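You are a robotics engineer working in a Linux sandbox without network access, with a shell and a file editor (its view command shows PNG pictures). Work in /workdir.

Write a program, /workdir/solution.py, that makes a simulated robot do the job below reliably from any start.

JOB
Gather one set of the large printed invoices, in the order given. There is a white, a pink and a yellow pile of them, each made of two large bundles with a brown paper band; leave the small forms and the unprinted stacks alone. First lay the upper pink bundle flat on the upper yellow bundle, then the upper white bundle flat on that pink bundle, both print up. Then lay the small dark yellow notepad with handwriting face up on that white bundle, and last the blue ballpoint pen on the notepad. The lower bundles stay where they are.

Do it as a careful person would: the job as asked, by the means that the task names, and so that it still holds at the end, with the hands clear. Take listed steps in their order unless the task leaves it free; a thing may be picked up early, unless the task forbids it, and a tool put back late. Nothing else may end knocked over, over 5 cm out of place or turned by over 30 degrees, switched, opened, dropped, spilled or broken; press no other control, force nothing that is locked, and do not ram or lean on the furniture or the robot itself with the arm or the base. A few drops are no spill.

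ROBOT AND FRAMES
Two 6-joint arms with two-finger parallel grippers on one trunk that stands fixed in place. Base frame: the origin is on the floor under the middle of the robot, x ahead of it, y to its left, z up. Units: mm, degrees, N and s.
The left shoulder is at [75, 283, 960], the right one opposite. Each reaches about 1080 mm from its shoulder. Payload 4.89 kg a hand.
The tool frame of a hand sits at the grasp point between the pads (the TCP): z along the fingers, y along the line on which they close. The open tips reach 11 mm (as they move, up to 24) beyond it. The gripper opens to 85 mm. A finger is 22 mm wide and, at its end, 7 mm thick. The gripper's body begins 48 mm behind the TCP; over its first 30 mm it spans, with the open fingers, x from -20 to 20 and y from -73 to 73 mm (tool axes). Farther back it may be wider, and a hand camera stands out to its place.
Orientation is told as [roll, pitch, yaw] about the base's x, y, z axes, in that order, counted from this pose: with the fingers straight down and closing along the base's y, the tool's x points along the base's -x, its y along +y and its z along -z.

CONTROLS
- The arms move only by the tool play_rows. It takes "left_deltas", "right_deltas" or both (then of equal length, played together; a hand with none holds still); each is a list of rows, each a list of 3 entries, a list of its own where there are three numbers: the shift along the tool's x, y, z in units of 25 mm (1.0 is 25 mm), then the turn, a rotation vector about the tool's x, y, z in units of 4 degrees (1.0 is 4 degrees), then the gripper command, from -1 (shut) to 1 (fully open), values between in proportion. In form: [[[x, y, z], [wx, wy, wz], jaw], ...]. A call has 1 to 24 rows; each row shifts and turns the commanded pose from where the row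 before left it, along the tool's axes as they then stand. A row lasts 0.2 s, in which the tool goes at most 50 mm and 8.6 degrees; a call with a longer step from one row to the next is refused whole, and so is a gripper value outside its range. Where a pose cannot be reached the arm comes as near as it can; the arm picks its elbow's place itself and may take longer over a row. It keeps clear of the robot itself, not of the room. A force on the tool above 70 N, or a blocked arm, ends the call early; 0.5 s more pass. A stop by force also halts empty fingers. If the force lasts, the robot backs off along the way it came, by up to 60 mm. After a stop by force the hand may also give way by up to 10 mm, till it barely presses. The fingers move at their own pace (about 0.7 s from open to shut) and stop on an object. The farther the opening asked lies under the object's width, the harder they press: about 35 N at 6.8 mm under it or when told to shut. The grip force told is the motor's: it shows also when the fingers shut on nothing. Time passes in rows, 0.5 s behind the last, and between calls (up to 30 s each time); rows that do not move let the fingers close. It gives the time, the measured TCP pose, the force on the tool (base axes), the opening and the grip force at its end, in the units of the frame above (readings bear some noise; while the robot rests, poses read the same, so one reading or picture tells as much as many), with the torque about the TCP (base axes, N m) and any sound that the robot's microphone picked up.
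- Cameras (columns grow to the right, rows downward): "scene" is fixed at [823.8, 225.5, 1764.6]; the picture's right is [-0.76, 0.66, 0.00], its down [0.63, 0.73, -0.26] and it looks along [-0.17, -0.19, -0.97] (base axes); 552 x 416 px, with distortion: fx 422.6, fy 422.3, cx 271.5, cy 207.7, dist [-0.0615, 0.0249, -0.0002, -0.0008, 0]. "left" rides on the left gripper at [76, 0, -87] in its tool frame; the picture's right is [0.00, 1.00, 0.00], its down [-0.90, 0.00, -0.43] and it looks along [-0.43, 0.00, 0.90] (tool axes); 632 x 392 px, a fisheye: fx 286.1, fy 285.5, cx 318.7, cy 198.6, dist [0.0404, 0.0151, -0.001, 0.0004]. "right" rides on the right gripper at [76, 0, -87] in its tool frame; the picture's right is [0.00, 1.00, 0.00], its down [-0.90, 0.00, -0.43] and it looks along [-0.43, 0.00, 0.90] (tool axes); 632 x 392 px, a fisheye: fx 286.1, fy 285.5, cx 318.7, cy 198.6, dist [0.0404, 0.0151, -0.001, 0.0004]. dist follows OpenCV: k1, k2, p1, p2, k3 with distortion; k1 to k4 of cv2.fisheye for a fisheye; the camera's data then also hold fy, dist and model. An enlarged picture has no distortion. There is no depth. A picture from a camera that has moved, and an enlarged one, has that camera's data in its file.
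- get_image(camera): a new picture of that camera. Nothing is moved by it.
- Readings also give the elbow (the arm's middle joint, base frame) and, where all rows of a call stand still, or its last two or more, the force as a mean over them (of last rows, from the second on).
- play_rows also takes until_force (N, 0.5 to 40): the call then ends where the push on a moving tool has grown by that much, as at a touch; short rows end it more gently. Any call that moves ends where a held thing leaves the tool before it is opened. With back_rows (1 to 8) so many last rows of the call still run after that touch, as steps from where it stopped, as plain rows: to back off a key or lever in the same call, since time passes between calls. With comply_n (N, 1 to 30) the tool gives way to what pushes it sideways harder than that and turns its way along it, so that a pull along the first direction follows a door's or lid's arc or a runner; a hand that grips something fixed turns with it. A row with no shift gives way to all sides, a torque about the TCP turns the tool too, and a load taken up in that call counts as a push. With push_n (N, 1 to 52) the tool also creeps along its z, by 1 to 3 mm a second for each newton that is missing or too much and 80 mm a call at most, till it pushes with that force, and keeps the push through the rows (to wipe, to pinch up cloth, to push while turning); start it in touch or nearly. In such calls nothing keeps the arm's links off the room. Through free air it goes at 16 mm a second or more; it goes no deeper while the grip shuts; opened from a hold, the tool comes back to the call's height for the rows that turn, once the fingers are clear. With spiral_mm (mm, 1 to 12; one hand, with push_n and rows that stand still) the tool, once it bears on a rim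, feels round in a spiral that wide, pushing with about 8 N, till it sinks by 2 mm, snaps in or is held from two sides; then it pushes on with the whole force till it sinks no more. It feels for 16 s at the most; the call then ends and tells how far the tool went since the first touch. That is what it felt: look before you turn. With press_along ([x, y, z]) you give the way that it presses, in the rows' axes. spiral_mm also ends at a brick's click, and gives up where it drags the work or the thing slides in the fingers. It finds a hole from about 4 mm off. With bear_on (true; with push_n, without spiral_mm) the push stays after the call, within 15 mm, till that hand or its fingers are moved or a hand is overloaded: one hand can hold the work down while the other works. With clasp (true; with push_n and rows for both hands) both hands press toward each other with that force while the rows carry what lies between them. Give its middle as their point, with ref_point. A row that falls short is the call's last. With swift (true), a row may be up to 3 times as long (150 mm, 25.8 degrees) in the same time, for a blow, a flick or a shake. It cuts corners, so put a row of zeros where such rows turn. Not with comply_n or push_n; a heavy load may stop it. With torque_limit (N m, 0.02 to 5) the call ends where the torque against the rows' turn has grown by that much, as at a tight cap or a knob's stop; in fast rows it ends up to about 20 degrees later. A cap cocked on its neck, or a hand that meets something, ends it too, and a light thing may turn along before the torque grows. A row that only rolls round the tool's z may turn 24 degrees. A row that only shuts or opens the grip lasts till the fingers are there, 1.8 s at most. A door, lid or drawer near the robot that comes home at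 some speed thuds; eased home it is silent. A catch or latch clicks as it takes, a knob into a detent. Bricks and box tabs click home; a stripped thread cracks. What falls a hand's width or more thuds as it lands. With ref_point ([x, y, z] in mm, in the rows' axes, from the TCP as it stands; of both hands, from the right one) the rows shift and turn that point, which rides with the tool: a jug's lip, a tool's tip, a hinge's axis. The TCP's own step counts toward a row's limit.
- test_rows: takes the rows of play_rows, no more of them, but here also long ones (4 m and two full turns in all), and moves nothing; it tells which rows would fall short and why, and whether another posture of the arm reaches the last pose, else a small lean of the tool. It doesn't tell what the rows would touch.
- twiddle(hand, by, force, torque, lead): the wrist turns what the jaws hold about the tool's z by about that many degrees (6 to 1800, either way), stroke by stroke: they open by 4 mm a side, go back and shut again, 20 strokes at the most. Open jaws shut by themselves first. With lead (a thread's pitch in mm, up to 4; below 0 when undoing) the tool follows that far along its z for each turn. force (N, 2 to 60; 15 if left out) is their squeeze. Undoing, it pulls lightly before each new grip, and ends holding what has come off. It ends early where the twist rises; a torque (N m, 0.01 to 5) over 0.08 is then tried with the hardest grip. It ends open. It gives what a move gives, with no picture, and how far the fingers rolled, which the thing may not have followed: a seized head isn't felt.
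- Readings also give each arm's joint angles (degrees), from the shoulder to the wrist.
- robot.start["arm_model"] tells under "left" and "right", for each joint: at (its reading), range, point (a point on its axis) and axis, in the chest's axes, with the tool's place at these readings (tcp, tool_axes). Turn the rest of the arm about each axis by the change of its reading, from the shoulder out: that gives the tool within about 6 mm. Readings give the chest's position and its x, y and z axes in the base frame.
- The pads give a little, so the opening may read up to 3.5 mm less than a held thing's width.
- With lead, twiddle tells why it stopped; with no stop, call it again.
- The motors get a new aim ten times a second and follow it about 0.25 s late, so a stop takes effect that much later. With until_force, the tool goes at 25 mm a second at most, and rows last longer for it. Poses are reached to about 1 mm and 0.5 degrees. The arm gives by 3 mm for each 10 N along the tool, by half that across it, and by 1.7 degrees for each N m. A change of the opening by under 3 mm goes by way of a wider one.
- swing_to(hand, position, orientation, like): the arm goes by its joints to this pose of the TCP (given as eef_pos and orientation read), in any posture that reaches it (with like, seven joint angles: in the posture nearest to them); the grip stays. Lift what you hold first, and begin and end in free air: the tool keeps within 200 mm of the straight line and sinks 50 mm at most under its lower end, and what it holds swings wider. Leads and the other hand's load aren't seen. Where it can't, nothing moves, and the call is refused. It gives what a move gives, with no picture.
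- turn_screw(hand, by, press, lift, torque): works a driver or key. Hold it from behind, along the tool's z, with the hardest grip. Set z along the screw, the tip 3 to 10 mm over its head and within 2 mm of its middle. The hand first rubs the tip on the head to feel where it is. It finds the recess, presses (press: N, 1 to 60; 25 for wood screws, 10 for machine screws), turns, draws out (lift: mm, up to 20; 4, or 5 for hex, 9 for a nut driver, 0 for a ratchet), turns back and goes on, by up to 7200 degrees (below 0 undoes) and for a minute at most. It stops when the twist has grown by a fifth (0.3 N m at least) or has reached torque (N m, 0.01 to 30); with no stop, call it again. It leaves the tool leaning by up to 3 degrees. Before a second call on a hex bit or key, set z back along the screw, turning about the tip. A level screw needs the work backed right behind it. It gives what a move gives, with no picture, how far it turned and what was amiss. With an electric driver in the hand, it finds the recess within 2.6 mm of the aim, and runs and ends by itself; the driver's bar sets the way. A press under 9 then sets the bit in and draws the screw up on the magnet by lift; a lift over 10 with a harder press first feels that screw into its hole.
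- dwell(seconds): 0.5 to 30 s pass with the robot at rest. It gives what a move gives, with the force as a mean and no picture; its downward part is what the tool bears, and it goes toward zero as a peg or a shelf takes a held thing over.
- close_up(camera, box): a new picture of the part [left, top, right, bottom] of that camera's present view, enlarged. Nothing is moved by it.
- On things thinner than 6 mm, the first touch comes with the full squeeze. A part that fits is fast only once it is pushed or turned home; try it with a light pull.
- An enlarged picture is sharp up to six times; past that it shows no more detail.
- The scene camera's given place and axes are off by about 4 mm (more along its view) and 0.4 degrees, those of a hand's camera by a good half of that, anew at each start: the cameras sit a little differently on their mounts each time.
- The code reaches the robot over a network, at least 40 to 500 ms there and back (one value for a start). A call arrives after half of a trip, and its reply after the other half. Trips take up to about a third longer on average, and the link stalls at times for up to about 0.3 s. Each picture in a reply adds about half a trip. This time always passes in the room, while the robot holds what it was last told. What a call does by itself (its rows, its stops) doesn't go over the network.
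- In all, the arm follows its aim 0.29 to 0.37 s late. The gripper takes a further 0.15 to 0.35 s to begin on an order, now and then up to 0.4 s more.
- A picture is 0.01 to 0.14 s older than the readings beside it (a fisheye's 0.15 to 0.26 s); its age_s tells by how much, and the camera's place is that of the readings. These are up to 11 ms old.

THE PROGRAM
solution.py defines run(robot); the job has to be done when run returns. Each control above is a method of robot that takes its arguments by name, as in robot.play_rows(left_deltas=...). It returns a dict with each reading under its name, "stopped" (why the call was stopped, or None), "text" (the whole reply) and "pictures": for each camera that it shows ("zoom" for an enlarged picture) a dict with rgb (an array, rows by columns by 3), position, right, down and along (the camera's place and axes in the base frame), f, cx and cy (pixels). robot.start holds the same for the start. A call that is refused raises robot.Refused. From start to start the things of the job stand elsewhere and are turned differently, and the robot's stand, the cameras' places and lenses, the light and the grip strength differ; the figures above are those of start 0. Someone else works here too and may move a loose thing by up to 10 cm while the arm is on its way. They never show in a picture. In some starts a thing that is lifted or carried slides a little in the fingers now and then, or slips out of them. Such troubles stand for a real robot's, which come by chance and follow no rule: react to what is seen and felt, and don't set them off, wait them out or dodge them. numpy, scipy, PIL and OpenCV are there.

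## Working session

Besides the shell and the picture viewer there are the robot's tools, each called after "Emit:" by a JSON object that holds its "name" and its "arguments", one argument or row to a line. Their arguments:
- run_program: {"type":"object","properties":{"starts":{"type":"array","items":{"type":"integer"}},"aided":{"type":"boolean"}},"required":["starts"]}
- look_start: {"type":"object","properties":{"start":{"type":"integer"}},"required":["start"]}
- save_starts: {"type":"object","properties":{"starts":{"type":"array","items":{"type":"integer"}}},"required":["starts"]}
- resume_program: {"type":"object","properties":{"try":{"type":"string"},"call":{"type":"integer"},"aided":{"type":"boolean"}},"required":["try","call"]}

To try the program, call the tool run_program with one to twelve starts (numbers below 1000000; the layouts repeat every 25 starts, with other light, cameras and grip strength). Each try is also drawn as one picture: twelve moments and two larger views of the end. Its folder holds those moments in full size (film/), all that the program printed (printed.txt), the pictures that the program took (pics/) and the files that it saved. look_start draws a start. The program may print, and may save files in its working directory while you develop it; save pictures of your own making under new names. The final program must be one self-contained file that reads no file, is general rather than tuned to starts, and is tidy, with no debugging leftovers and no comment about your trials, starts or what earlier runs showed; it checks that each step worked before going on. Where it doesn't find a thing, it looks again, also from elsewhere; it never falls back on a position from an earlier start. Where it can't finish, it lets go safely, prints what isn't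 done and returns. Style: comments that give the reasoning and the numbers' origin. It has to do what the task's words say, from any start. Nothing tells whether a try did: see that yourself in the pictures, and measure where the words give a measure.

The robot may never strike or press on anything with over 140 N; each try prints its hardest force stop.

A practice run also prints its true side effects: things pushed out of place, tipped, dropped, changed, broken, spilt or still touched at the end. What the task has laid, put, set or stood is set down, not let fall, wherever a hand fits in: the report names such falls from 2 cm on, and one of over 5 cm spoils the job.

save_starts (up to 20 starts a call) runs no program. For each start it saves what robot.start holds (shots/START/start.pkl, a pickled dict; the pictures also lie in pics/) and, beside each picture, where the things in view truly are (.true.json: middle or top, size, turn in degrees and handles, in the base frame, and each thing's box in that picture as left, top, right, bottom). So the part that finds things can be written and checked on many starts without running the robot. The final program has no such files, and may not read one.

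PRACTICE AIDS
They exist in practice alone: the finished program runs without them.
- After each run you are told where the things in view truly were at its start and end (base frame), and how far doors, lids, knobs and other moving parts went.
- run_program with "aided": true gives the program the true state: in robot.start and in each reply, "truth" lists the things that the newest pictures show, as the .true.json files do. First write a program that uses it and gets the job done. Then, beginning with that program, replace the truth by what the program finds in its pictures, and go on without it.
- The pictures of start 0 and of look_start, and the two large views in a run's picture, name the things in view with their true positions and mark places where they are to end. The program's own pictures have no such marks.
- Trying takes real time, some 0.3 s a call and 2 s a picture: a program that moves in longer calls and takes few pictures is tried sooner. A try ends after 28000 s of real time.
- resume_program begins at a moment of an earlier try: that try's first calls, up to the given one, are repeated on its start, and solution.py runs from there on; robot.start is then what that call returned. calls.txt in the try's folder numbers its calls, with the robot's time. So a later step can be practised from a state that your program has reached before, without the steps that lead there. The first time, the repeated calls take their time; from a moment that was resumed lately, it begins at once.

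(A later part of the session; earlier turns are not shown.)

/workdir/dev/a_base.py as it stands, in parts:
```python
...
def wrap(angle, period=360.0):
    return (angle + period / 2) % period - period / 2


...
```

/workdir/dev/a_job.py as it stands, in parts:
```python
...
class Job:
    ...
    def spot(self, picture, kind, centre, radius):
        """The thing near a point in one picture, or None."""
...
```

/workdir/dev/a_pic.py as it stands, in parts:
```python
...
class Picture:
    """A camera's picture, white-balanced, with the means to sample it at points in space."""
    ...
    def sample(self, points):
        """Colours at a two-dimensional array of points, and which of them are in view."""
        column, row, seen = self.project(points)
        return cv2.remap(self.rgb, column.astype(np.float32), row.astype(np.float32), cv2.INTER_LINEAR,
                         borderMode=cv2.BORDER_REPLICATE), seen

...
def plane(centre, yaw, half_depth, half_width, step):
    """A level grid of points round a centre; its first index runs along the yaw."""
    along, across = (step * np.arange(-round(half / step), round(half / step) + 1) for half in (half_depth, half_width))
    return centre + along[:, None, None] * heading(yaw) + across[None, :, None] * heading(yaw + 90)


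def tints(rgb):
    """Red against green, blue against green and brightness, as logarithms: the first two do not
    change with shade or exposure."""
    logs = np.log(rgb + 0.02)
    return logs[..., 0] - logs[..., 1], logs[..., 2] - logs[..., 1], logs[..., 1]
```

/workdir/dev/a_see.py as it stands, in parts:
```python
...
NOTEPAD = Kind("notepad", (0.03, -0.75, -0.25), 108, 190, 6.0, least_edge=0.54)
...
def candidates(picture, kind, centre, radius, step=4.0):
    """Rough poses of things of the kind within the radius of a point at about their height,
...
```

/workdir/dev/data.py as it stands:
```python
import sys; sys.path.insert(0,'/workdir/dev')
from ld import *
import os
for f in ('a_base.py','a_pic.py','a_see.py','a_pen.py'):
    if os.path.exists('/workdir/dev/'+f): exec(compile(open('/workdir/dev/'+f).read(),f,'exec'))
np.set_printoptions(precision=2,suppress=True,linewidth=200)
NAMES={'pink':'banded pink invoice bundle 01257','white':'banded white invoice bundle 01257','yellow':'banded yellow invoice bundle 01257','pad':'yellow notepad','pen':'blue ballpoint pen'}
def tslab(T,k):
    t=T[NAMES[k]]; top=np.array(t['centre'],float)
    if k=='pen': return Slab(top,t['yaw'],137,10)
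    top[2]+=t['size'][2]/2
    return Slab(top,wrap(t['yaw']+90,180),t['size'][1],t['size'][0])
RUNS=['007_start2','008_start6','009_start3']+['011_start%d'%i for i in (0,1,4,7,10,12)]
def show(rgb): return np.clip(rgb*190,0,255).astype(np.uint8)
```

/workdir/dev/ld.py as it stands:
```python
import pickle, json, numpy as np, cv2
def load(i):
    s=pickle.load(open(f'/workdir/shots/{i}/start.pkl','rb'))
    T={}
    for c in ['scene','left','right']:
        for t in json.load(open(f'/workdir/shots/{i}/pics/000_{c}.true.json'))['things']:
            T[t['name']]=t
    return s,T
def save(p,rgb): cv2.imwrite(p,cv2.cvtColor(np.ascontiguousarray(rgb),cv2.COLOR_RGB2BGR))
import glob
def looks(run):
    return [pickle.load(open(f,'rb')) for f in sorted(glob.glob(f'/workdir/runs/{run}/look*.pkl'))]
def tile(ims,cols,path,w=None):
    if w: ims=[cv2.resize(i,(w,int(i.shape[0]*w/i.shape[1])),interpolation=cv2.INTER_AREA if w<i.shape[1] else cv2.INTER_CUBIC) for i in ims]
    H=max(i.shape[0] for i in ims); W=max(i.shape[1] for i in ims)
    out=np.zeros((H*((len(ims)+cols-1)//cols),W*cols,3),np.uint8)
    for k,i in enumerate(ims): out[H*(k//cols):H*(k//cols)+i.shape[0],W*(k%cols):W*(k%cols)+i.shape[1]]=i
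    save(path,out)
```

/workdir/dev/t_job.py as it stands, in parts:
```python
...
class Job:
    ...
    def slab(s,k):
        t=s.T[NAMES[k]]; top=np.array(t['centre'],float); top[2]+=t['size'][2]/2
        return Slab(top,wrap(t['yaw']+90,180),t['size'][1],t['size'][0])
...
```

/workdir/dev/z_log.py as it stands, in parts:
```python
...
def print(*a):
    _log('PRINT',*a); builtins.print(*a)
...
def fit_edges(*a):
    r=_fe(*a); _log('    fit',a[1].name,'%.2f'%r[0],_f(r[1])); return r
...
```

```bash
cd /workdir; for s in 44 46; do echo == $s; grep -E ' slide \(|spot|support_of' runs/013_start$s/log.txt | cut -c1-150; done
```

```text
== 44
6 spot (, white bundle, [780.   0. 800.], 600) -> S([707.8 239.  787. ] 0.6) 
6 spot (, yellow bundle, [780.   0. 800.], 600) -> S([ 702.6 -257.   808. ] -5.4) 
6 spot (, pink bundle, [780.   0. 800.], 600) -> S([703.6  12.7 791. ] 1.5) 
29 spot (, white bundle, [707.8 239.  787. ], 190) -> S([699.1 234.6 785. ] 0.0) 
33 spot (, pink bundle, [703.6  12.7 791. ], 190) -> S([692.6   8.9 787. ] 1.5) 
37 spot (, yellow bundle, [ 702.6 -257.   808. ], 190) -> S([ 682.7 -266.   787. ] -5.7) 
41 spot (, pink bundle, [692.6   8.9 787. ], 190) -> S([691.8   8.7 789. ] 1.5) 
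41 support_of (pink bundle, S([691.8   8.7 789. ] 1.5)) -> S([692.6   8.9 787. ] 1.5) 
57 slide (pink bundle, S([691.8   8.7 789. ] 1.5), S([614.6   6.7 787. ] 1.5)) -> 783.3 
60 spot (, pink bundle, [614.6   6.7 783.3], 190) -> S([617.6   6.  783.3] 1.8) 
110 spot (, pink bundle, [ 617.2 -260.   794.1], 190) -> S([ 615.6 -260.8  797.1] -6.3) 
125 slide (pink bundle, S([ 615.6 -260.8  797.1] -6.3), S([ 682.7 -266.   787. ] -5.7)) -> 794.5 
128 spot (, pink bundle, [ 682.7 -266.   794.5], 190) -> S([ 682.8 -265.9  796.5] -5.1) 
134 spot (, white bundle, [699.1 234.6 785. ], 190) -> S([699.6 234.6 785. ] 0.0) 
134 support_of (white bundle, S([699.6 234.6 785. ] 0.0)) -> S([699.1 234.6 785. ] 0.0) 
150 slide (white bundle, S([699.6 234.6 785. ] 0.0), S([621.1 234.6 785. ] 0.0)) -> 784.2 
154 spot (, white bundle, [621.1 234.6 784.2], 190) -> S([624.1 232.9 784.2] 0.3) 
207 spot (, white bundle, [ 618.3 -261.3  805.1], 190) -> S([ 616.8 -258.7  809.1] -5.1) 
221 slide (white bundle, S([ 616.8 -258.7  809.1] -5.1), S([ 682.8 -265.9  794.5] -5.1)) -> 805.9 
226 spot (, white bundle, [ 682.8 -265.9  805.9], 190) -> S([ 684.6 -264.7  807.9] -4.5) 
229 spot (, notepad, [780.   0. 800.], 600) -> None 
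236 spot (, notepad, [910. 130. 800.], 190) -> None 
240 spot (, notepad, [680. 130. 800.], 190) -> None 
244 spot (, notepad, [ 910. -130.  800.], 190) -> None 
248 spot (, notepad, [ 680. -130.  800.], 190) -> None 
252 spot (, notepad, [910. 390. 800.], 190) -> S([871.8 494.1 844. ] -90.0) 
255 spot (, notepad, [871.8 494.1 844. ], 130) -> None 
258 spot (, notepad, [680. 390. 800.], 190) -> None 
264 spot (, notepad, [ 910. -390.  800.], 190) -> None 
268 spot (, notepad, [ 680. -390.  800.], 190) -> None 
272 spot (, notepad, [910. 130. 800.], 190) -> S([916.9  52.2 847. ] 0.3) 
275 spot (, notepad, [916.9  52.2 847. ], 130) -> S([915.9  52.7 850. ] 0.0) 
275 support_of (notepad, S([915.9  52.7 850. ] 0.0)) -> S([991.6   2.9 844. ] 0.9) 
290 slide (notepad, S([915.9  52.7 850. ] 0.0), S([896.8  52.4 844. ] 0.9)) -> 845.0 
293 spot (, notepad, [896.8  52.4 845. ], 190) -> S([898.7  46.8 848. ] 0.3) 
346 spot (, notepad, [ 564.6 -255.9  811.1], 190) -> S([ 566.9 -254.8  816.1] -4.8) 
361 slide (notepad, S([ 566.9 -254.8  816.1] -4.8), S([ 684.6 -264.7  805.9] -4.5)) -> 811.8 
363 spot (, notepad, [ 684.6 -264.7  811.8], 190) -> S([ 687.1 -263.6  814.8] -4.2) 
367 spot (, pen, [780.   0. 800.], 600) -> S([878.5 162.8 765.7] 75.0) 
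374 spot (, pen, [878.5 162.8 765.7], 190) -> S([870.7 159.7 765.7] 74.0) 
392 spot (, pen, [870.7 159.7 765.7], 190) -> S([869.8 163.3 765.7] 75.0) 
396 spot (, pen, [869.8 163.3 765.7], 30) -> S([872.6 161.4 765.7] 75.0) 
404 spot (, pen, [869.8 163.3 765.7], 30) -> S([871.5 165.4 765.7] 75.0) 
447 spot (, pen, [ 687.5 -263.4  816.8], 190) -> S([ 683.8 -260.6  816.8] 86.0) 
== 46
6 spot (, white bundle, [780.   0. 800.], 600) -> S([705.7 240.1 797. ] 0.3) 
6 spot (, yellow bundle, [780.   0. 800.], 600) -> S([ 695.  -257.8  804. ] -5.4) 
6 spot (, pink bundle, [780.   0. 800.], 600) -> S([699.9  14.3 796. ] 1.5) 
26 spot (, white bundle, [705.7 240.1 797. ], 190) -> S([700.2 239.  784. ] 0.3) 
29 spot (, pink bundle, [699.9  14.3 796. ], 190) -> S([693.9  13.5 786. ] 1.5) 
33 spot (, yellow bundle, [ 695.  -257.8  804. ], 190) -> S([ 685.3 -262.1  785. ] -5.7) 
36 spot (, pink bundle, [693.9  13.5 786. ], 190) -> S([693.4  13.  786. ] 1.5) 
36 support_of (pink bundle, S([693.4  13.  786. ] 1.5)) -> S([693.9  13.5 786. ] 1.5) 
51 slide (pink bundle, S([693.4  13.  786. ] 1.5), S([615.9  10.9 786. ] 1.5)) -> 783.5 
54 spot (, pink bundle, [615.9  10.9 783.5], 190) -> S([616.9  10.4 783.5] 1.5) 
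103 spot (, pink bundle, [ 619.5 -255.6  794.1], 190) -> S([ 621.4 -255.9  794.1] -5.7) 
118 slide (pink bundle, S([ 621.4 -255.9  794.1] -5.7), S([ 685.3 -262.1  785. ] -5.7)) -> 794.5 
121 spot (, pink bundle, [ 685.3 -262.1  794.5], 190) -> S([ 684.9 -261.2  794.5] -5.7) 
125 spot (, white bundle, [700.2 239.  784. ], 190) -> S([699.7 238.9 784. ] 0.3) 
125 support_of (white bundle, S([699.7 238.9 784. ] 0.3)) -> S([700.2 239.  784. ] 0.3) 
140 slide (white bundle, S([699.7 238.9 784. ] 0.3), S([622.2 238.5 784. ] 0.3)) -> 784.3 
144 spot (, white bundle, [622.2 238.5 784.3], 190) -> S([624.7 237.  784.3] 0.0) 
194 spot (, white bundle, [ 619.7 -254.6  805.2], 190) -> S([ 620.6 -251.5  807.2] -5.4) 
207 slide (white bundle, S([ 620.6 -251.5  807.2] -5.4), S([ 684.9 -261.2  794.5] -5.7)) -> 806.2 
211 spot (, white bundle, [ 684.9 -261.2  806.2], 190) -> S([ 685.6 -259.8  806.2] -5.7) 
214 spot (, notepad, [780.   0. 800.], 600) -> None 
221 spot (, notepad, [910. 130. 800.], 190) -> None 
224 spot (, notepad, [680. 130. 800.], 190) -> None 
228 spot (, notepad, [ 910. -130.  800.], 190) -> None 
232 spot (, notepad, [ 680. -130.  800.], 190) -> None 
236 spot (, notepad, [910. 390. 800.], 190) -> None 
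239 spot (, notepad, [680. 390. 800.], 190) -> None 
244 spot (, notepad, [ 910. -390.  800.], 190) -> None 
247 spot (, notepad, [ 680. -390.  800.], 190) -> None 
252 spot (, notepad, [910. 130. 800.], 190) -> S([922.9  53.5 846. ] 0.3) 
255 spot (, notepad, [922.9  53.5 846. ], 130) -> S([922.4  53.  846. ] 0.0) 
255 support_of (notepad, S([922.4  53.  846. ] 0.0)) -> S([1000.8    1.2  840. ] 0.9) 
269 slide (notepad, S([922.4  53.  846. ] 0.0), S([906.   52.7 840. ] 0.9)) -> 845.0 
271 spot (, notepad, [906.   52.7 845. ], 190) -> S([904.4  51.2 845. ] 0.6) 
322 spot (, notepad, [ 562.7 -247.8  811.2], 190) -> S([ 562.6 -248.3  811.2] -6.0) 
336 slide (notepad, S([ 562.6 -248.3  811.2] -6.0), S([ 685.6 -259.8  806.2] -5.7)) -> 811.6 
339 spot (, notepad, [ 685.6 -259.8  811.6], 190) -> S([ 689.6 -259.8  811.6] -5.1) 
342 spot (, pen, [780.   0. 800.], 600) -> S([875.3 163.  765.9] 75.0) 
349 spot (, pen, [875.3 163.  765.9], 190) -> S([871.1 164.1 765.9] 74.0) 
366 spot (, pen, [871.1 164.1 765.9], 190) -> S([872.4 159.3 765.9] 75.0) 
370 spot (, pen, [872.4 159.3 765.9], 30) -> S([875.7 161.7 765.9] 74.0) 
377 spot (, pen, [872.4 159.3 765.9], 30) -> S([870.5 161.7 765.9] 74.0) 
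418 spot (, pen, [ 690.  -260.3  816.6], 190) -> S([ 688.1 -260.9  816.6] 85.0) 
```

```bash
cd /workdir; ls runs/013_start44/pics | head -60 | tr '\n' ' '; echo; ls runs/013_start46/pics | grep png | tr '\n' ' '; for s in 40 41 42 43 44 45 46 47; do echo == $s;  grep -E 'notepad' runs/013_start$s/log.txt | grep -E 'fit|spot' | cut -c1-100 | head -12; done
```

```text
000_left.json 000_left.png 000_right.json 000_right.png 000_scene.json 000_scene.png 012_right.json 012_right.png 014_right.json 014_right.png 017_right.json 017_right.png 019_right.json 019_right.png 030_right.json 030_right.png 056_right.json 056_right.png 065_right.json 065_right.png 069_right.json 069_right.png 079_right.json 079_right.png 104_right.json 104_right.png 113_right.json 113_right.png 116_scene.json 116_scene.png 118_right.json 118_right.png 120_right.json 120_right.png 123_right.json 123_right.png 125_right.json 125_right.png 127_right.json 127_right.png 129_right.json 129_right.png 132_right.json 132_right.png 134_right.json 134_right.png 136_right.json 136_right.png 139_right.json 139_right.png 141_right.json 141_right.png 149_right.json 149_right.png 172_right.json 172_right.png 180_right.json 180_right.png 182_scene.json 182_scene.png 
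000_left.png 000_right.png 000_scene.png 012_right.png 014_right.png 017_right.png 019_right.png 030_right.png 057_right.png 068_right.png 070_right.png 080_right.png 105_right.png 115_right.png 117_scene.png 119_right.png 121_right.png 124_right.png 126_right.png 128_right.png 130_right.png 133_right.png 135_right.png 137_right.png 139_right.png 147_right.png 170_right.png 178_right.png 180_scene.png 182_right.png 188_left.png 190_left.png 193_left.png 209_left.png == 40
208     fit notepad 0.59 S([975.2  98.7 855. ] 0.3)
208     fit notepad 0.16 S([1016.4  138.2  843. ] 69.9)
208 spot (, notepad, [780.   0. 800.], 600) -> S([975.2  98.7 855. ] 0.3) 
214     fit notepad 0.69 S([972.  102.7 844. ] -0.0)
214     fit notepad 0.22 S([983.3  -1.6 838. ] 14.1)
214 spot (, notepad, [975.2  98.7 855. ], 190) -> S([972.  102.7 844. ] 0.0) 
229     fit notepad 0.68 S([953.4 102.2 845. ] 0.3)
229     fit notepad 0.21 S([1004.5  -47.3  790. ] 16.2)
229     fit notepad 0.47 S([1016.6   -4.9  876. ] -88.2)
229 spot (, notepad, [954.4 102.4 845. ], 190) -> S([953.4 102.2 845. ] 0.3) 
280     fit notepad 0.68 S([ 612.6 -199.7  810.6] -6.6)
280 spot (, notepad, [ 610.9 -199.3  811.6], 190) -> S([ 612.6 -199.7  810.6] -6.6) 
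== 41
207     fit notepad 0.61 S([978.8  47.3 855. ] -0.0)
207     fit notepad 0.18 S([1052.5 -124.6  745. ] 20.1)
207     fit notepad 0.30 S([1205.4  216.3  745. ] 35.4)
207 spot (, notepad, [780.   0. 800.], 600) -> S([978.8  47.3 855. ] 0.0) 
213     fit notepad 0.65 S([974.4  49.4 846. ] -0.3)
213     fit notepad 0.47 S([1017.1  -71.   876. ] -89.1)
213     fit notepad 0.45 S([989.8  60.7 893. ] -87.9)
213 spot (, notepad, [978.8  47.3 855. ], 190) -> S([974.4  49.4 846. ] -0.3) 
227     fit notepad 0.63 S([956.9  48.8 847. ] 1.2)
227     fit notepad 0.47 S([1015.9  -70.   877. ] -88.8)
227     fit notepad 0.18 S([986.5 -56.3 821. ] 20.1)
227 spot (, notepad, [957.4  49.2 845. ], 190) -> S([956.9  48.8 847. ] 1.2) 
== 42
200     fit notepad 0.62 S([928.8  -8.1 855. ] 0.9)
200     fit notepad 0.47 S([942.2 529.8 810. ] -88.8)
200     fit notepad 0.21 S([ 973.1 -104.6  745. ] 20.1)
200     fit notepad 0.29 S([1147.   174.6  745. ] 34.5)
200 spot (, notepad, [780.   0. 800.], 600) -> S([928.8  -8.1 855. ] 0.9) 
206     fit notepad 0.68 S([922.5   0.5 847. ] -0.0)
206     fit notepad 0.50 S([ 972.7 -118.6  877. ] -87.6)
206     fit notepad 0.39 S([919.2 -89.4 855. ] 2.1)
206     fit notepad 0.36 S([947.5  21.2 896. ] -81.9)
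206 spot (, notepad, [928.8  -8.1 855. ], 190) -> S([922.5   0.5 847. ] 0.0) 
221     fit notepad 0.67 S([903.5  -0.2 846.1] 1.5)
221     fit notepad 0.48 S([ 968.2 -117.2  876.1] 91.2)
== 43
205     fit notepad 0.61 S([927.5 101.5 855. ] -0.3)
205     fit notepad 0.16 S([974.3 142.  855. ] 75.9)
205 spot (, notepad, [780.   0. 800.], 600) -> S([927.5 101.5 855. ] -0.3) 
210     fit notepad 0.69 S([920.6  96.9 844. ] 0.3)
210     fit notepad 0.21 S([934.9  -8.5 831. ] 14.1)
210 spot (, notepad, [927.5 101.5 855. ], 190) -> S([920.6  96.9 844. ] 0.3) 
227     fit notepad 0.58 S([952.3  51.  847. ] 4.5)
227     fit notepad 0.26 S([976.4  28.2 875. ] 81.9)
227     fit notepad 0.31 S([965.6 137.6 876. ] -75.9)
227 spot (, notepad, [903.9  96.6 845. ], 190) -> S([952.3  51.  847. ] 4.5) 
230     fit notepad 0.60 S([952.1  50.5 847. ] 4.5)
230     fit notepad 0.27 S([981.  25. 871.] 81.9)
== 44
229     fit notepad 0.50 S([932.   50.3 855. ] 0.6)
229     fit notepad 0.19 S([963.6 109.4 817. ] -75.9)
229     fit notepad 0.14 S([1032.2  -63.4  758. ] -8.1)
229 spot (, notepad, [780.   0. 800.], 600) -> None 
236     fit notepad 0.22 S([956.4   1.4 746. ] 26.1)
236     fit notepad 0.29 S([903.1  54.2 847. ] -14.4)
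236     fit notepad 0.36 S([1026.    93.3  829. ] -91.8)
236     fit notepad 0.34 S([1147.9  222.4  745. ] 33.6)
236 spot (, notepad, [910. 130. 800.], 190) -> None 
240 spot (, notepad, [680. 130. 800.], 190) -> None 
244     fit notepad 0.19 S([986.   60.2 745. ] -75.9)
244     fit notepad 0.29 S([968.5 -64.4 745. ] 14.1)
== 45
219     fit notepad 0.60 S([923.8  95.  854. ] -0.0)
219     fit notepad 0.18 S([937.1  -0.6 855. ] 20.1)
219 spot (, notepad, [780.   0. 800.], 600) -> S([923.8  95.  854. ] 0.0) 
224     fit notepad 0.67 S([921.1  97.3 851. ] -0.0)
224     fit notepad 0.17 S([916.6  28.4 890. ] 20.1)
224 spot (, notepad, [923.8  95.  854. ], 190) -> S([921.1  97.3 851. ] 0.0) 
241     fit notepad 0.66 S([903.   98.6 851.1] 1.2)
241     fit notepad 0.18 S([937.8 -23.7 815.1] 16.5)
241     fit notepad 0.43 S([969.1  -8.5 884.1] -87.3)
241 spot (, notepad, [904.4  97.  845.1], 190) -> S([903.   98.6 851.1] 1.2) 
294     fit notepad 0.67 S([ 562.3 -208.8  817.1] -6.6)
294 spot (, notepad, [ 561.4 -207.4  811.1], 190) -> S([ 562.3 -208.8  817.1] -6.6) 
== 46
214     fit notepad 0.53 S([927.4  52.4 855. ] 0.3)
214     fit notepad 0.27 S([1071.4  -56.3  810. ] -2.1)
214     fit notepad 0.15 S([945.6 -70.8 817. ] 20.1)
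214     fit notepad 0.17 S([955.2  94.4 753. ] 69.3)
214 spot (, notepad, [780.   0. 800.], 600) -> None 
221     fit notepad 0.21 S([917.2  37.9 807. ] 26.1)
221     fit notepad 0.23 S([914.3  63.6 847. ] -26.1)
221     fit notepad 0.33 S([1031.9   98.4  826. ] -91.8)
221 spot (, notepad, [910. 130. 800.], 190) -> None 
224 spot (, notepad, [680. 130. 800.], 190) -> None 
228     fit notepad 0.18 S([977.6  59.9 745. ] -67.8)
228     fit notepad 0.27 S([970.3 -59.5 745. ] 14.1)
== 47
200     fit notepad 0.62 S([923.8  94.9 855. ] 0.3)
200     fit notepad 0.18 S([947.9 -28.6 761. ] 20.1)
200     fit notepad 0.14 S([1081.3  -15.8  771. ] -14.1)
200 spot (, notepad, [780.   0. 800.], 600) -> S([923.8  94.9 855. ] 0.3) 
205     fit notepad 0.69 S([923.2  99.5 845. ] -0.0)
205     fit notepad 0.18 S([917.6  32.2 882. ] 20.1)
205 spot (, notepad, [923.8  94.9 855. ], 190) -> S([923.2  99.5 845. ] 0.0) 
220     fit notepad 0.57 S([926.3  82.1 883.8] 1.5)
220     fit notepad 0.28 S([1000.3   22.4  853.8] 81.9)
220     fit notepad 0.30 S([955.9 135.  886.8] -75.9)
220 spot (, notepad, [904.6  99.1 844.8], 190) -> S([926.3  82.1 883.8] 1.5) 
234     fit notepad 0.61 S([938.   59.7 845. ] -0.9)
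```

```bash
cd /workdir; for s in 43 47; do echo == $s;  grep -v '    fit' runs/013_start$s/log.txt | awk '$1>=200 && $1<=268' | cut -c1-190; ls runs/013_start$s/pics | grep png | tr '\n' ' '; done
```

```text
== 43
200 spot (, white bundle, [ 680.3 -218.7  805.9], 190) -> S([ 679.4 -221.2  804.9] -6.3) 
200 slide_home (white bundle, S([ 613.2 -207.5  805.4] -5.1), S([ 680.3 -218.7  794.3] -5.7)) -> S([ 679.4 -221.2  805.9] -6.3) 
205 spot (, notepad, [780.   0. 800.], 600) -> S([927.5 101.5 855. ] -0.3) 
210 spot (, notepad, [927.5 101.5 855. ], 190) -> S([920.6  96.9 844. ] 0.3) 
210 support_of (notepad, S([920.6  96.9 844. ] 0.3)) -> S([999.   45.2 838. ] 1.2) 
218 feel ([928.7  98.5 851.2], 3.0) -> True left p[928.5  98.1 868.2] F[-0.5 -0.8  0.8] M[0.01, 0.01, 0.05] w50.6
221 rub ([910.   98.2 868.2], z[0.34, -0.07, -0.94], 6) -> None left p[911.1  98.1 868.1] F[2.4 0.2 6.3] M[0.2, -0.06, -0.08] w51.0
223 slide (notepad, S([920.6  96.9 844. ] 0.3), S([903.9  96.6 838. ] 1.2)) -> 845.0 
227 spot (, notepad, [903.9  96.6 845. ], 190) -> S([952.3  51.  847. ] 4.5) 
230 spot (, notepad, [952.3  51.  847. ], 130) -> S([952.1  50.5 847. ] 4.5) 
237 feel ([957.1  54.2 852.4], 3.0) -> True left p[956.9  54.3 868.5] F[ 0.8 -0.9  0.6] M[-0.01, -0.04, 0.02] w50.4
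241 rub ([908.   52.8 868.5], z[0.48, -0.15, -0.87], 6) -> None left p[908.6  53.3 868.3] F[1.7 0.  6. ] M[-0.03, -0.02, 0.03] w50.4
243 slide (notepad, S([952.1  50.5 845. ] 4.5), S([904.9  49.5 838. ] 1.2)) -> 845.1 
246 spot (, notepad, [904.9  49.5 845.1], 190) -> S([905.8  48.9 845.1] 1.8) 
246 slide_out (notepad, S([920.6  96.9 844. ] 0.3)) -> (S([905.8  48.9 845.1] 1.8), 39.1) 
260 feel ([846.   44.9 842.1], 6.0, z[0.96, 0.29, -0.0]) -> False right p[846.   44.  842.3] F[-0.1  0.7  0.3] M[-0.02, -0.01, 0.0] w24.8
261 feel ([853.9  47.3 842.1], 6.0, z[0.96, 0.29, -0.0]) -> False right p[853.8  46.4 842.5] F[-0.8  0.9 -0.4] M[0.03, 0.0, 0.01] w24.8
264 set_jaws (0.0) -> 6.0 right p[853.7  46.4 842.3] F[ 0.  -0.3  0. ] M[-0.03, -0.01, 0.0] w6.0
264 check_hold (right, notepad) -> None right p[853.7  46.4 842.3] F[ 0.  -0.3  0. ] M[-0.03, -0.01, 0.0] w6.0
000_left.png 000_right.png 000_scene.png 009_left.png 011_left.png 014_left.png 016_left.png 027_left.png 051_left.png 062_left.png 064_left.png 073_left.png 099_left.png 108_left.png 111_scene.png 113_left.png 122_left.png 125_left.png 133_left.png 155_left.png 163_left.png 165_scene.png 167_left.png 169_left.png 171_left.png 175_left.png 192_left.png == 47
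200 spot (, notepad, [780.   0. 800.], 600) -> S([923.8  94.9 855. ] 0.3) 
205 spot (, notepad, [923.8  94.9 855. ], 190) -> S([923.2  99.5 845. ] 0.0) 
205 support_of (notepad, S([923.2  99.5 845. ] 0.0)) -> S([999.7  48.3 839. ] 1.2) 
213 feel ([931.2 100.9 852.2], 3.0) -> True left p[930.7 100.1 868. ] F[0.5 0.5 0.8] M[0.04, 0.02, -0.01] w50.2
216 rub ([910.7 100.7 868. ], z[0.34, -0.06, -0.94], 6) -> None left p[910.7  99.4 867.8] F[2.4 0.  5.6] M[0.24, -0.04, -0.05] w50.8
217 slide (notepad, S([923.2  99.5 845. ] 0.0), S([904.6  99.1 839. ] 1.2)) -> 844.8 
220 spot (, notepad, [904.6  99.1 844.8], 190) -> S([926.3  82.1 883.8] 1.5) 
227 feel ([932.8  84.5 852.2], 3.0) -> True left p[931.9  84.7 868.4] F[-1.  -0.9  0.1] M[0.02, -0.02, 0.03] w50.4
230 rub ([909.5  83.9 868.4], z[0.41, -0.1, -0.91], 6) -> None left p[909.1  84.3 868.3] F[1.2 0.1 4.4] M[-0.08, -0.04, 0.01] w50.4
232 slide (notepad, S([926.3  82.1 844.8] 1.5), S([905.   81.7 839. ] 1.2)) -> 845.0 
234 spot (, notepad, [905.   81.7 845. ], 190) -> S([938.   59.7 845. ] -0.9) 
241 feel ([944.5  61.6 852.4], 3.0) -> True left p[945.2  62.5 868.4] F[-0.7 -0.2  1.2] M[0.04, 0.02, 0.0] w50.1
244 rub ([909.9  61.2 868.4], z[0.41, -0.09, -0.91], 6) -> None left p[911.9  62.3 868.4] F[1.9 0.3 4.4] M[0.07, -0.07, -0.01] w50.7
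246 slide (notepad, S([938.   59.7 845. ] -0.9), S([905.5  59.1 839. ] 1.2)) -> 845.0 
248 spot (, notepad, [905.5  59.1 845. ], 190) -> S([904.5  59.2 845. ] 0.9) 
248 slide_out (notepad, S([923.2  99.5 845. ] 0.0)) -> (S([904.5  59.2 845. ] 0.9), 41.0) 
262 feel ([846.5  56.2 842. ], 6.0, z[0.96, 0.27, -0.0]) -> False right p[844.5  55.5 842.1] F[-0.1  0.4  0.2] M[-0.05, 0.0, -0.01] w23.8
264 feel ([854.5  58.5 842. ], 6.0, z[0.96, 0.27, -0.0]) -> False right p[853.6  58.  842.2] F[0.1 0.1 0.5] M[0.02, -0.03, -0.03] w24.4
266 set_jaws (0.0) -> 5.9 right p[853.7  57.7 841.9] F[0.2 0.3 0.9] M[-0.06, -0.02, -0.02] w5.9
266 check_hold (right, notepad) -> None right p[853.7  57.7 841.9] F[0.2 0.3 0.9] M[-0.06, -0.02, -0.02] w5.9
000_left.png 000_right.png 000_scene.png 009_left.png 011_left.png 014_left.png 016_left.png 027_left.png 051_left.png 062_left.png 064_left.png 074_left.png 100_left.png 109_left.png 112_scene.png 114_left.png 122_left.png 130_left.png 138_left.png 161_left.png 169_left.png 171_scene.png 173_left.png 175_left.png 177_left.png 181_left.png 198_left.png 
```

```bash
cd /workdir/dev; cat >> ld.py <<'E'
def pic(run,name):
    d=json.load(open(f'/workdir/runs/{run}/pics/{name}.json'))
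    d['rgb']=cv2.cvtColor(cv2.imread(f'/workdir/runs/{run}/pics/{name}.png'),cv2.COLOR_BGR2RGB)
    return d
E
cat ../runs/013_start47/pics/122_left.json; python - <<'E'
from ld import *
L=[('013_start47',n) for n in ('114_left','122_left','130_left')]+[('013_start43',n) for n in ('113_left','122_left')]+[('013_start44',n) for n in ('118_right','127_right','139_right')]+[('013_start46','119_right')]
tile([pic(*l)['rgb'] for l in L],3,'/tmp/a.png')
E
```

```text
{"position": [769.5, 126.7, 1139.6], "right": [0.2088, 0.9779, -0.0056], "down": [0.7422, -0.1548, 0.6521], "along": [0.6369, -0.1403, -0.7581], "f": 286.1, "cx": 318.7, "cy": 198.6, "fy": 285.5, "dist": [0.0404, 0.0151, -0.001, 0.0004], "model": "fisheye", "age_s": 0.231}
```

View /tmp/a.png

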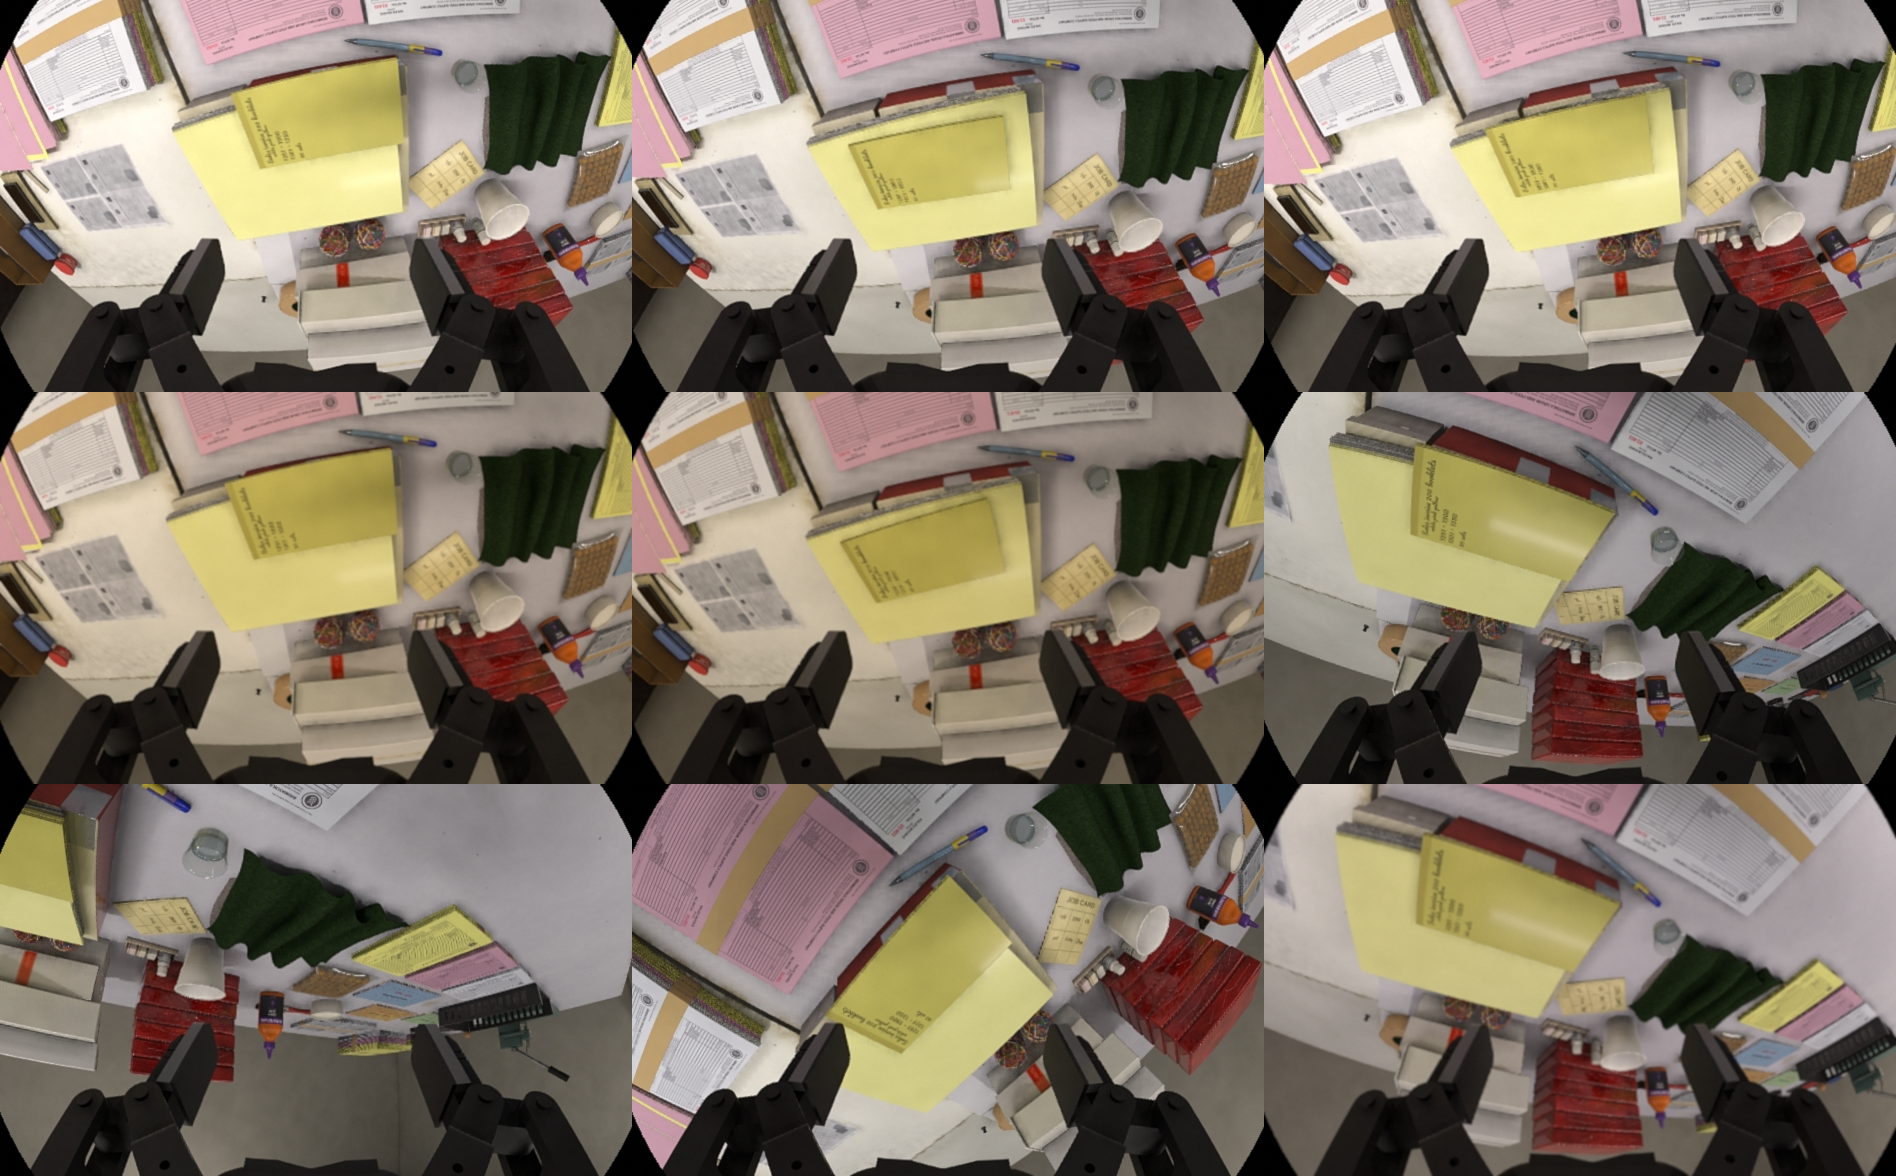

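```bash
cd /workdir/dev
cat > w1.py <<'E'
from data import *
import re,pickle,time
# all hand/scene pictures of unaided runs, with the spot() call that used them
def spots(run):
    names=sorted(f[:-4] for f in os.listdir(f'/workdir/runs/{run}/pics') if f.endswith('.png') and not f.startswith('000'))
    L=[l for l in open(f'/workdir/runs/{run}/log.txt') if ' spot (' in l]
    L=[l for l in L[3:]]
    out=[]
    num=lambda s:np.array([float(x) for x in s.split()])
    for n,l in zip(names,L):
        m=re.search(r'spot \(, ([a-z ]+), \[(.*?)\], (\d+)\) -> (.*)',l)
        r=re.search(r'S\(\[(.*?)\] (.*?)\)',m.group(4))
        out.append((n,m.group(1),num(m.group(2)),int(m.group(3)),(num(r.group(1)),float(r.group(2))) if r else None))
    assert len(names)==len(L),(run,len(names),len(L))
    return out
def ink(picture,slab,step=1.0):
    rgb,seen=picture.sample(plane(slab.top,slab.yaw,slab.depth/2-8,slab.width/2-8,step))
    red,blue,light=tints(rgb)
    sm=ndimage.gaussian_filter(light,1.2)
    dark=cv2.morphologyEx(sm,cv2.MORPH_BLACKHAT,np.ones((13,13)))
    th=[ (d[s].mean() if s.any() else np.nan) for d,s in zip(np.array_split(dark,3,axis=1),np.array_split(seen,3,axis=1))]
    return np.array(th),np.percentile(blue[seen],[25,50,75]),np.median(red[seen]),np.median(light[seen])
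if __name__=='__main__':
    for run in sys.argv[1:]:
        for n,k,c,r,res in spots(run):
            if k!='notepad': continue
            P=Picture(pic(run,n),'scene' not in n)
            for match,rough in candidates(P,NOTEPAD,c,r)[:4]:
                if match<.5: continue
                e,s=fit_edges(P,NOTEPAD,rough,55)
                if e<.33: continue
                th,b,rd,li=ink(P,s)
                print(run[9:],n[:5],'m%.2f e%.2f'%(match,e),s.top.round(0),'%.0f'%wrap(s.yaw,180),(th*1000).round(0),b,'%.2f %.2f'%(rd,li))
E
(python w1.py 013_start40 013_start41 013_start42 013_start43 012_start7 > /tmp/o1 & python w1.py 013_start44 013_start46 013_start47 012_start2 > /tmp/o2; wait); cat /tmp/o1 /tmp/o2
```

```text
40 113_s m0.99 e0.59 [975.  99. 855.] 0 [30.  2.  3.] [-0.61 -0.58 -0.49] 0.03 -0.12
40 115_l m0.99 e0.69 [972. 103. 844.] 0 [43.  2.  2.] [-0.6  -0.59 -0.56] 0.02 -0.12
40 123_l m1.00 e0.68 [953. 102. 845.] 0 [45.  2.  2.] [-0.66 -0.65 -0.62] 0.03 -0.11
40 123_l m0.62 e0.47 [1017.   -5.  876.] -88 [19.  2.  2.] [-0.41 -0.41 -0.41] 0.00 0.10
40 147_l m0.93 e0.68 [ 613. -200.  811.] -7 [33.  2.  3.] [-0.6  -0.53 -0.41] 0.03 -0.04
40 155_l m0.99 e0.76 [ 734. -216.  811.] -7 [42.  2.  3.] [-0.65 -0.64 -0.62] 0.04 -0.09
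41 115_s m1.00 e0.61 [979.  47. 855.] 0 [38.  2.  3.] [-0.63 -0.63 -0.62] 0.03 -0.06
41 117_r m0.96 e0.65 [974.  49. 846.] -0 [34.  3.  4.] [-0.52 -0.46 -0.37] 0.02 -0.06
41 117_r m0.77 e0.47 [1017.  -71.  876.] -89 [16.  5.  2.] [-0.32 -0.31 -0.3 ] -0.00 0.08
41 117_r m0.60 e0.45 [990.  61. 893.] -88 [ 4. 10.  8.] [-0.43 -0.31 -0.29] 0.01 0.06
41 125_r m0.83 e0.63 [957.  49. 847.] 1 [36.  1.  2.] [-0.55 -0.51 -0.43] 0.02 -0.11
41 125_r m0.77 e0.47 [1016.  -70.  877.] -89 [16.  2.  2.] [-0.32 -0.31 -0.31] -0.00 0.07
41 149_r m0.85 e0.66 [ 620. -252.  811.] -5 [24.  3.  4.] [-0.6  -0.48 -0.3 ] 0.03 -0.13
41 157_r m0.97 e0.71 [ 746. -261.  812.] -7 [33.  3.  4.] [-0.61 -0.55 -0.48] 0.03 -0.20
42 114_s m1.00 e0.62 [929.  -8. 855.] 1 [46.  3.  3.] [-0.67 -0.66 -0.66] 0.03 -0.13
42 114_s m0.99 e0.47 [942. 530. 810.] -89 [58. 62. 59.] [-0.56 -0.54 -0.5 ] 0.01 -0.03
42 116_r m1.00 e0.68 [922.   0. 847.] 0 [39.  2.  2.] [-0.59 -0.57 -0.52] 0.03 -0.16
42 116_r m0.78 e0.50 [ 973. -119.  877.] -88 [12.  5.  2.] [-0.36 -0.35 -0.35] 0.01 0.08
42 116_r m0.73 e0.39 [919. -89. 855.] 2 [22. 45. 13.] [-0.58 -0.46 -0.35] 0.03 -0.09
42 116_r m0.53 e0.36 [948.  21. 896.] -82 [3. 3. 8.] [-0.55 -0.32 -0.27] 0.02 -0.05
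42 124_r m1.00 e0.67 [903.  -0. 846.] 2 [39.  2.  3.] [-0.59 -0.56 -0.51] 0.03 -0.15
42 124_r m0.77 e0.48 [ 968. -117.  876.] -89 [ 2.  2. 17.] [-0.36 -0.35 -0.35] 0.01 0.07
42 148_r m0.93 e0.70 [ 566. -302.  811.] -5 [27.  3.  4.] [-0.64 -0.54 -0.37] 0.04 -0.11
42 156_r m0.98 e0.73 [ 690. -314.  812.] -5 [33.  3.  3.] [-0.64 -0.59 -0.52] 0.04 -0.12
43 111_s m1.00 e0.61 [927. 101. 855.] -0 [33.  2.  3.] [-0.62 -0.59 -0.51] 0.03 -0.10
43 113_l m0.99 e0.69 [920.  97. 844.] 0 [35.  1.  2.] [-0.6  -0.59 -0.58] 0.02 -0.17
43 122_l m1.00 e0.58 [952.  51. 847.] 4 [32.  2.  3.] [-0.6  -0.6  -0.58] 0.02 -0.11
43 125_l m1.00 e0.60 [952.  50. 847.] 4 [36.  2.  2.] [-0.61 -0.6  -0.59] 0.03 -0.16
43 125_l m0.54 e0.35 [968. 124. 878.] -82 [ 9.  3. 11.] [-0.57 -0.34 -0.3 ] 0.01 -0.08
43 133_l m1.00 e0.65 [906.  49. 845.] 2 [37.  2.  2.] [-0.61 -0.6  -0.58] 0.03 -0.19
43 133_l m0.57 e0.39 [970. -18. 876.] -88 [31.  2.  2.] [-0.35 -0.34 -0.34] 0.00 0.04
43 155_l m0.92 e0.69 [ 557. -206.  811.] -7 [20.  4.  4.] [-0.59 -0.5  -0.34] 0.04 -0.11
43 163_l m0.99 e0.75 [ 682. -223.  811.] -7 [33.  2.  4.] [-0.66 -0.64 -0.6 ] 0.04 -0.14
7 112_s m0.82 e0.45 [982.   5. 855.] 1 [22.  1.  2.] [-0.53 -0.44 -0.34] 0.02 -0.07
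7 112_s m0.67 e0.35 [990. 535. 855.] -89 [22. 29. 28.] [-0.52 -0.51 -0.49] 0.01 -0.04
7 112_s m0.54 e0.37 [1088. -152.  747.] -88 [2. 1. 2.] [-0.38 -0.37 -0.34] 0.00 0.06
7 119_r m0.85 e0.56 [972.  -7. 845.] -2 [29.  1.  2.] [-0.59 -0.55 -0.48] 0.02 -0.21
7 121_r m0.78 e0.63 [974.  -5. 845.] -0 [33.  2.  3.] [-0.55 -0.5  -0.42] 0.02 -0.11
7 121_r m0.50 e0.41 [991.  10. 892.] -88 [ 2. 12.  8.] [-0.46 -0.32 -0.3 ] 0.00 0.04
7 129_r m0.87 e0.62 [952.  -5. 845.] 1 [33.  1.  2.] [-0.55 -0.51 -0.44] 0.02 -0.12
7 129_r m0.76 e0.46 [1014. -122.  874.] -88 [17.  1.  2.] [-0.34 -0.33 -0.33] -0.00 0.07
7 151_r m0.88 e0.64 [ 613. -306.  814.] -4 [23.  3.  4.] [-0.6  -0.5  -0.31] 0.04 -0.10
7 161_r m0.97 e0.72 [ 745. -316.  810.] -2 [33.  3.  4.] [-0.62 -0.57 -0.49] 0.03 -0.13
44 116_s m0.87 e0.50 [932.  50. 855.] 1 [23.  1.  3.] [-0.58 -0.52 -0.41] 0.03 -0.06
44 118_r m0.58 e0.36 [1026.   93.  829.] 88 [5. 6. 3.] [-0.4  -0.39 -0.39] -0.00 0.11
44 118_r m0.52 e0.34 [1148.  222.  745.] 34 [10. 34. 45.] [-0.36 -0.35 -0.32] 0.06 -0.08
44 127_r m0.98 e0.55 [872. 494. 844.] -90 [43. 45. 41.] [-0.57 -0.55 -0.51] 0.00 0.05
44 129_r m0.55 e0.45 [892. 578. 800.] -82 [26. 24. 21.] [-0.57 -0.56 -0.54] 0.00 0.08
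44 139_r m1.00 e0.57 [917.  52. 847.] 0 [37.  2.  2.] [-0.66 -0.65 -0.64] 0.02 -0.03
44 141_r m1.00 e0.70 [916.  53. 850.] 0 [41.  2.  3.] [-0.61 -0.59 -0.57] 0.02 -0.18
44 149_r m1.00 e0.69 [899.  47. 848.] 0 [39.  1.  3.] [-0.6  -0.58 -0.53] 0.02 -0.17
44 149_r m0.73 e0.49 [963. -71. 879.] -88 [ 2.  2. 16.] [-0.35 -0.35 -0.35] -0.00 0.08
44 172_r m0.93 e0.68 [ 567. -255.  816.] -5 [28.  3.  4.] [-0.64 -0.55 -0.37] 0.04 -0.14
44 180_r m0.99 e0.72 [ 687. -264.  815.] -4 [36.  4.  5.] [-0.64 -0.58 -0.5 ] 0.04 -0.17
46 117_s m0.89 e0.53 [927.  52. 855.] 0 [29.  1.  2.] [-0.5  -0.44 -0.37] 0.03 -0.07
46 128_r m0.98 e0.52 [874. 501. 843.] -89 [33. 26. 25.] [-0.54 -0.53 -0.49] 0.00 0.05
46 137_r m1.00 e0.56 [923.  53. 846.] 0 [30.  2.  2.] [-0.66 -0.65 -0.64] 0.02 -0.04
46 139_r m1.00 e0.68 [922.  53. 846.] 0 [31.  2.  3.] [-0.6  -0.59 -0.58] 0.02 -0.15
46 147_r m1.00 e0.67 [904.  51. 845.] 1 [35.  2.  3.] [-0.59 -0.57 -0.54] 0.02 -0.17
46 147_r m0.60 e0.41 [969. -69. 875.] 88 [ 2.  2. 17.] [-0.35 -0.34 -0.34] -0.00 0.07
46 170_r m0.92 e0.68 [ 563. -248.  811.] -6 [23.  2.  3.] [-0.63 -0.54 -0.34] 0.03 -0.14
46 178_r m0.98 e0.72 [ 690. -260.  812.] -5 [30.  3.  4.] [-0.64 -0.58 -0.51] 0.03 -0.17
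47 112_s m1.00 e0.62 [924.  95. 855.] 0 [43.  2.  3.] [-0.64 -0.62 -0.6 ] 0.03 -0.14
47 114_l m1.00 e0.69 [923. 100. 845.] 0 [38.  1.  2.] [-0.65 -0.64 -0.63] 0.03 -0.16
47 122_l m1.00 e0.58 [961.  60. 845.] -1 [38.  2.  2.] [-0.65 -0.64 -0.62] 0.03 -0.09
47 130_l m1.00 e0.61 [938.  60. 845.] -1 [38.  2.  2.] [-0.64 -0.64 -0.62] 0.03 -0.11
47 130_l m0.60 e0.39 [961. 128. 884.] -82 [ 6.  2. 13.] [-0.61 -0.39 -0.37] 0.01 0.03
47 138_l m1.00 e0.65 [904.  59. 845.] 1 [39.  1.  2.] [-0.65 -0.64 -0.63] 0.03 -0.18
47 161_l m0.80 e0.64 [ 566. -204.  812.] -6 [17.  4.  6.] [-0.53 -0.44 -0.26] 0.05 -0.09
47 169_l m0.98 e0.74 [ 690. -219.  809.] -5 [35.  1.  4.] [-0.63 -0.61 -0.56] 0.04 -0.13
2 113_s m1.00 e0.62 [882.  -1. 855.] 0 [37.  2.  3.] [-0.63 -0.62 -0.61] 0.03 -0.12
2 115_r m0.99 e0.70 [869.   0. 850.] 0 [40.  2.  3.] [-0.59 -0.58 -0.57] 0.02 -0.21
2 123_r m1.00 e0.70 [848.   1. 848.] 1 [38.  2.  3.] [-0.59 -0.58 -0.57] 0.02 -0.19
2 123_r m0.69 e0.48 [ 918. -118.  881.] -87 [12.  2.  2.] [-0.34 -0.33 -0.33] 0.00 0.07
2 145_r m0.91 e0.64 [ 521. -301.  814.] -6 [27.  3.  4.] [-0.62 -0.53 -0.37] 0.03 -0.11
2 153_r m0.98 e0.71 [ 643. -312.  815.] -5 [33.  3.  4.] [-0.63 -0.56 -0.47] 0.03 -0.14
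```

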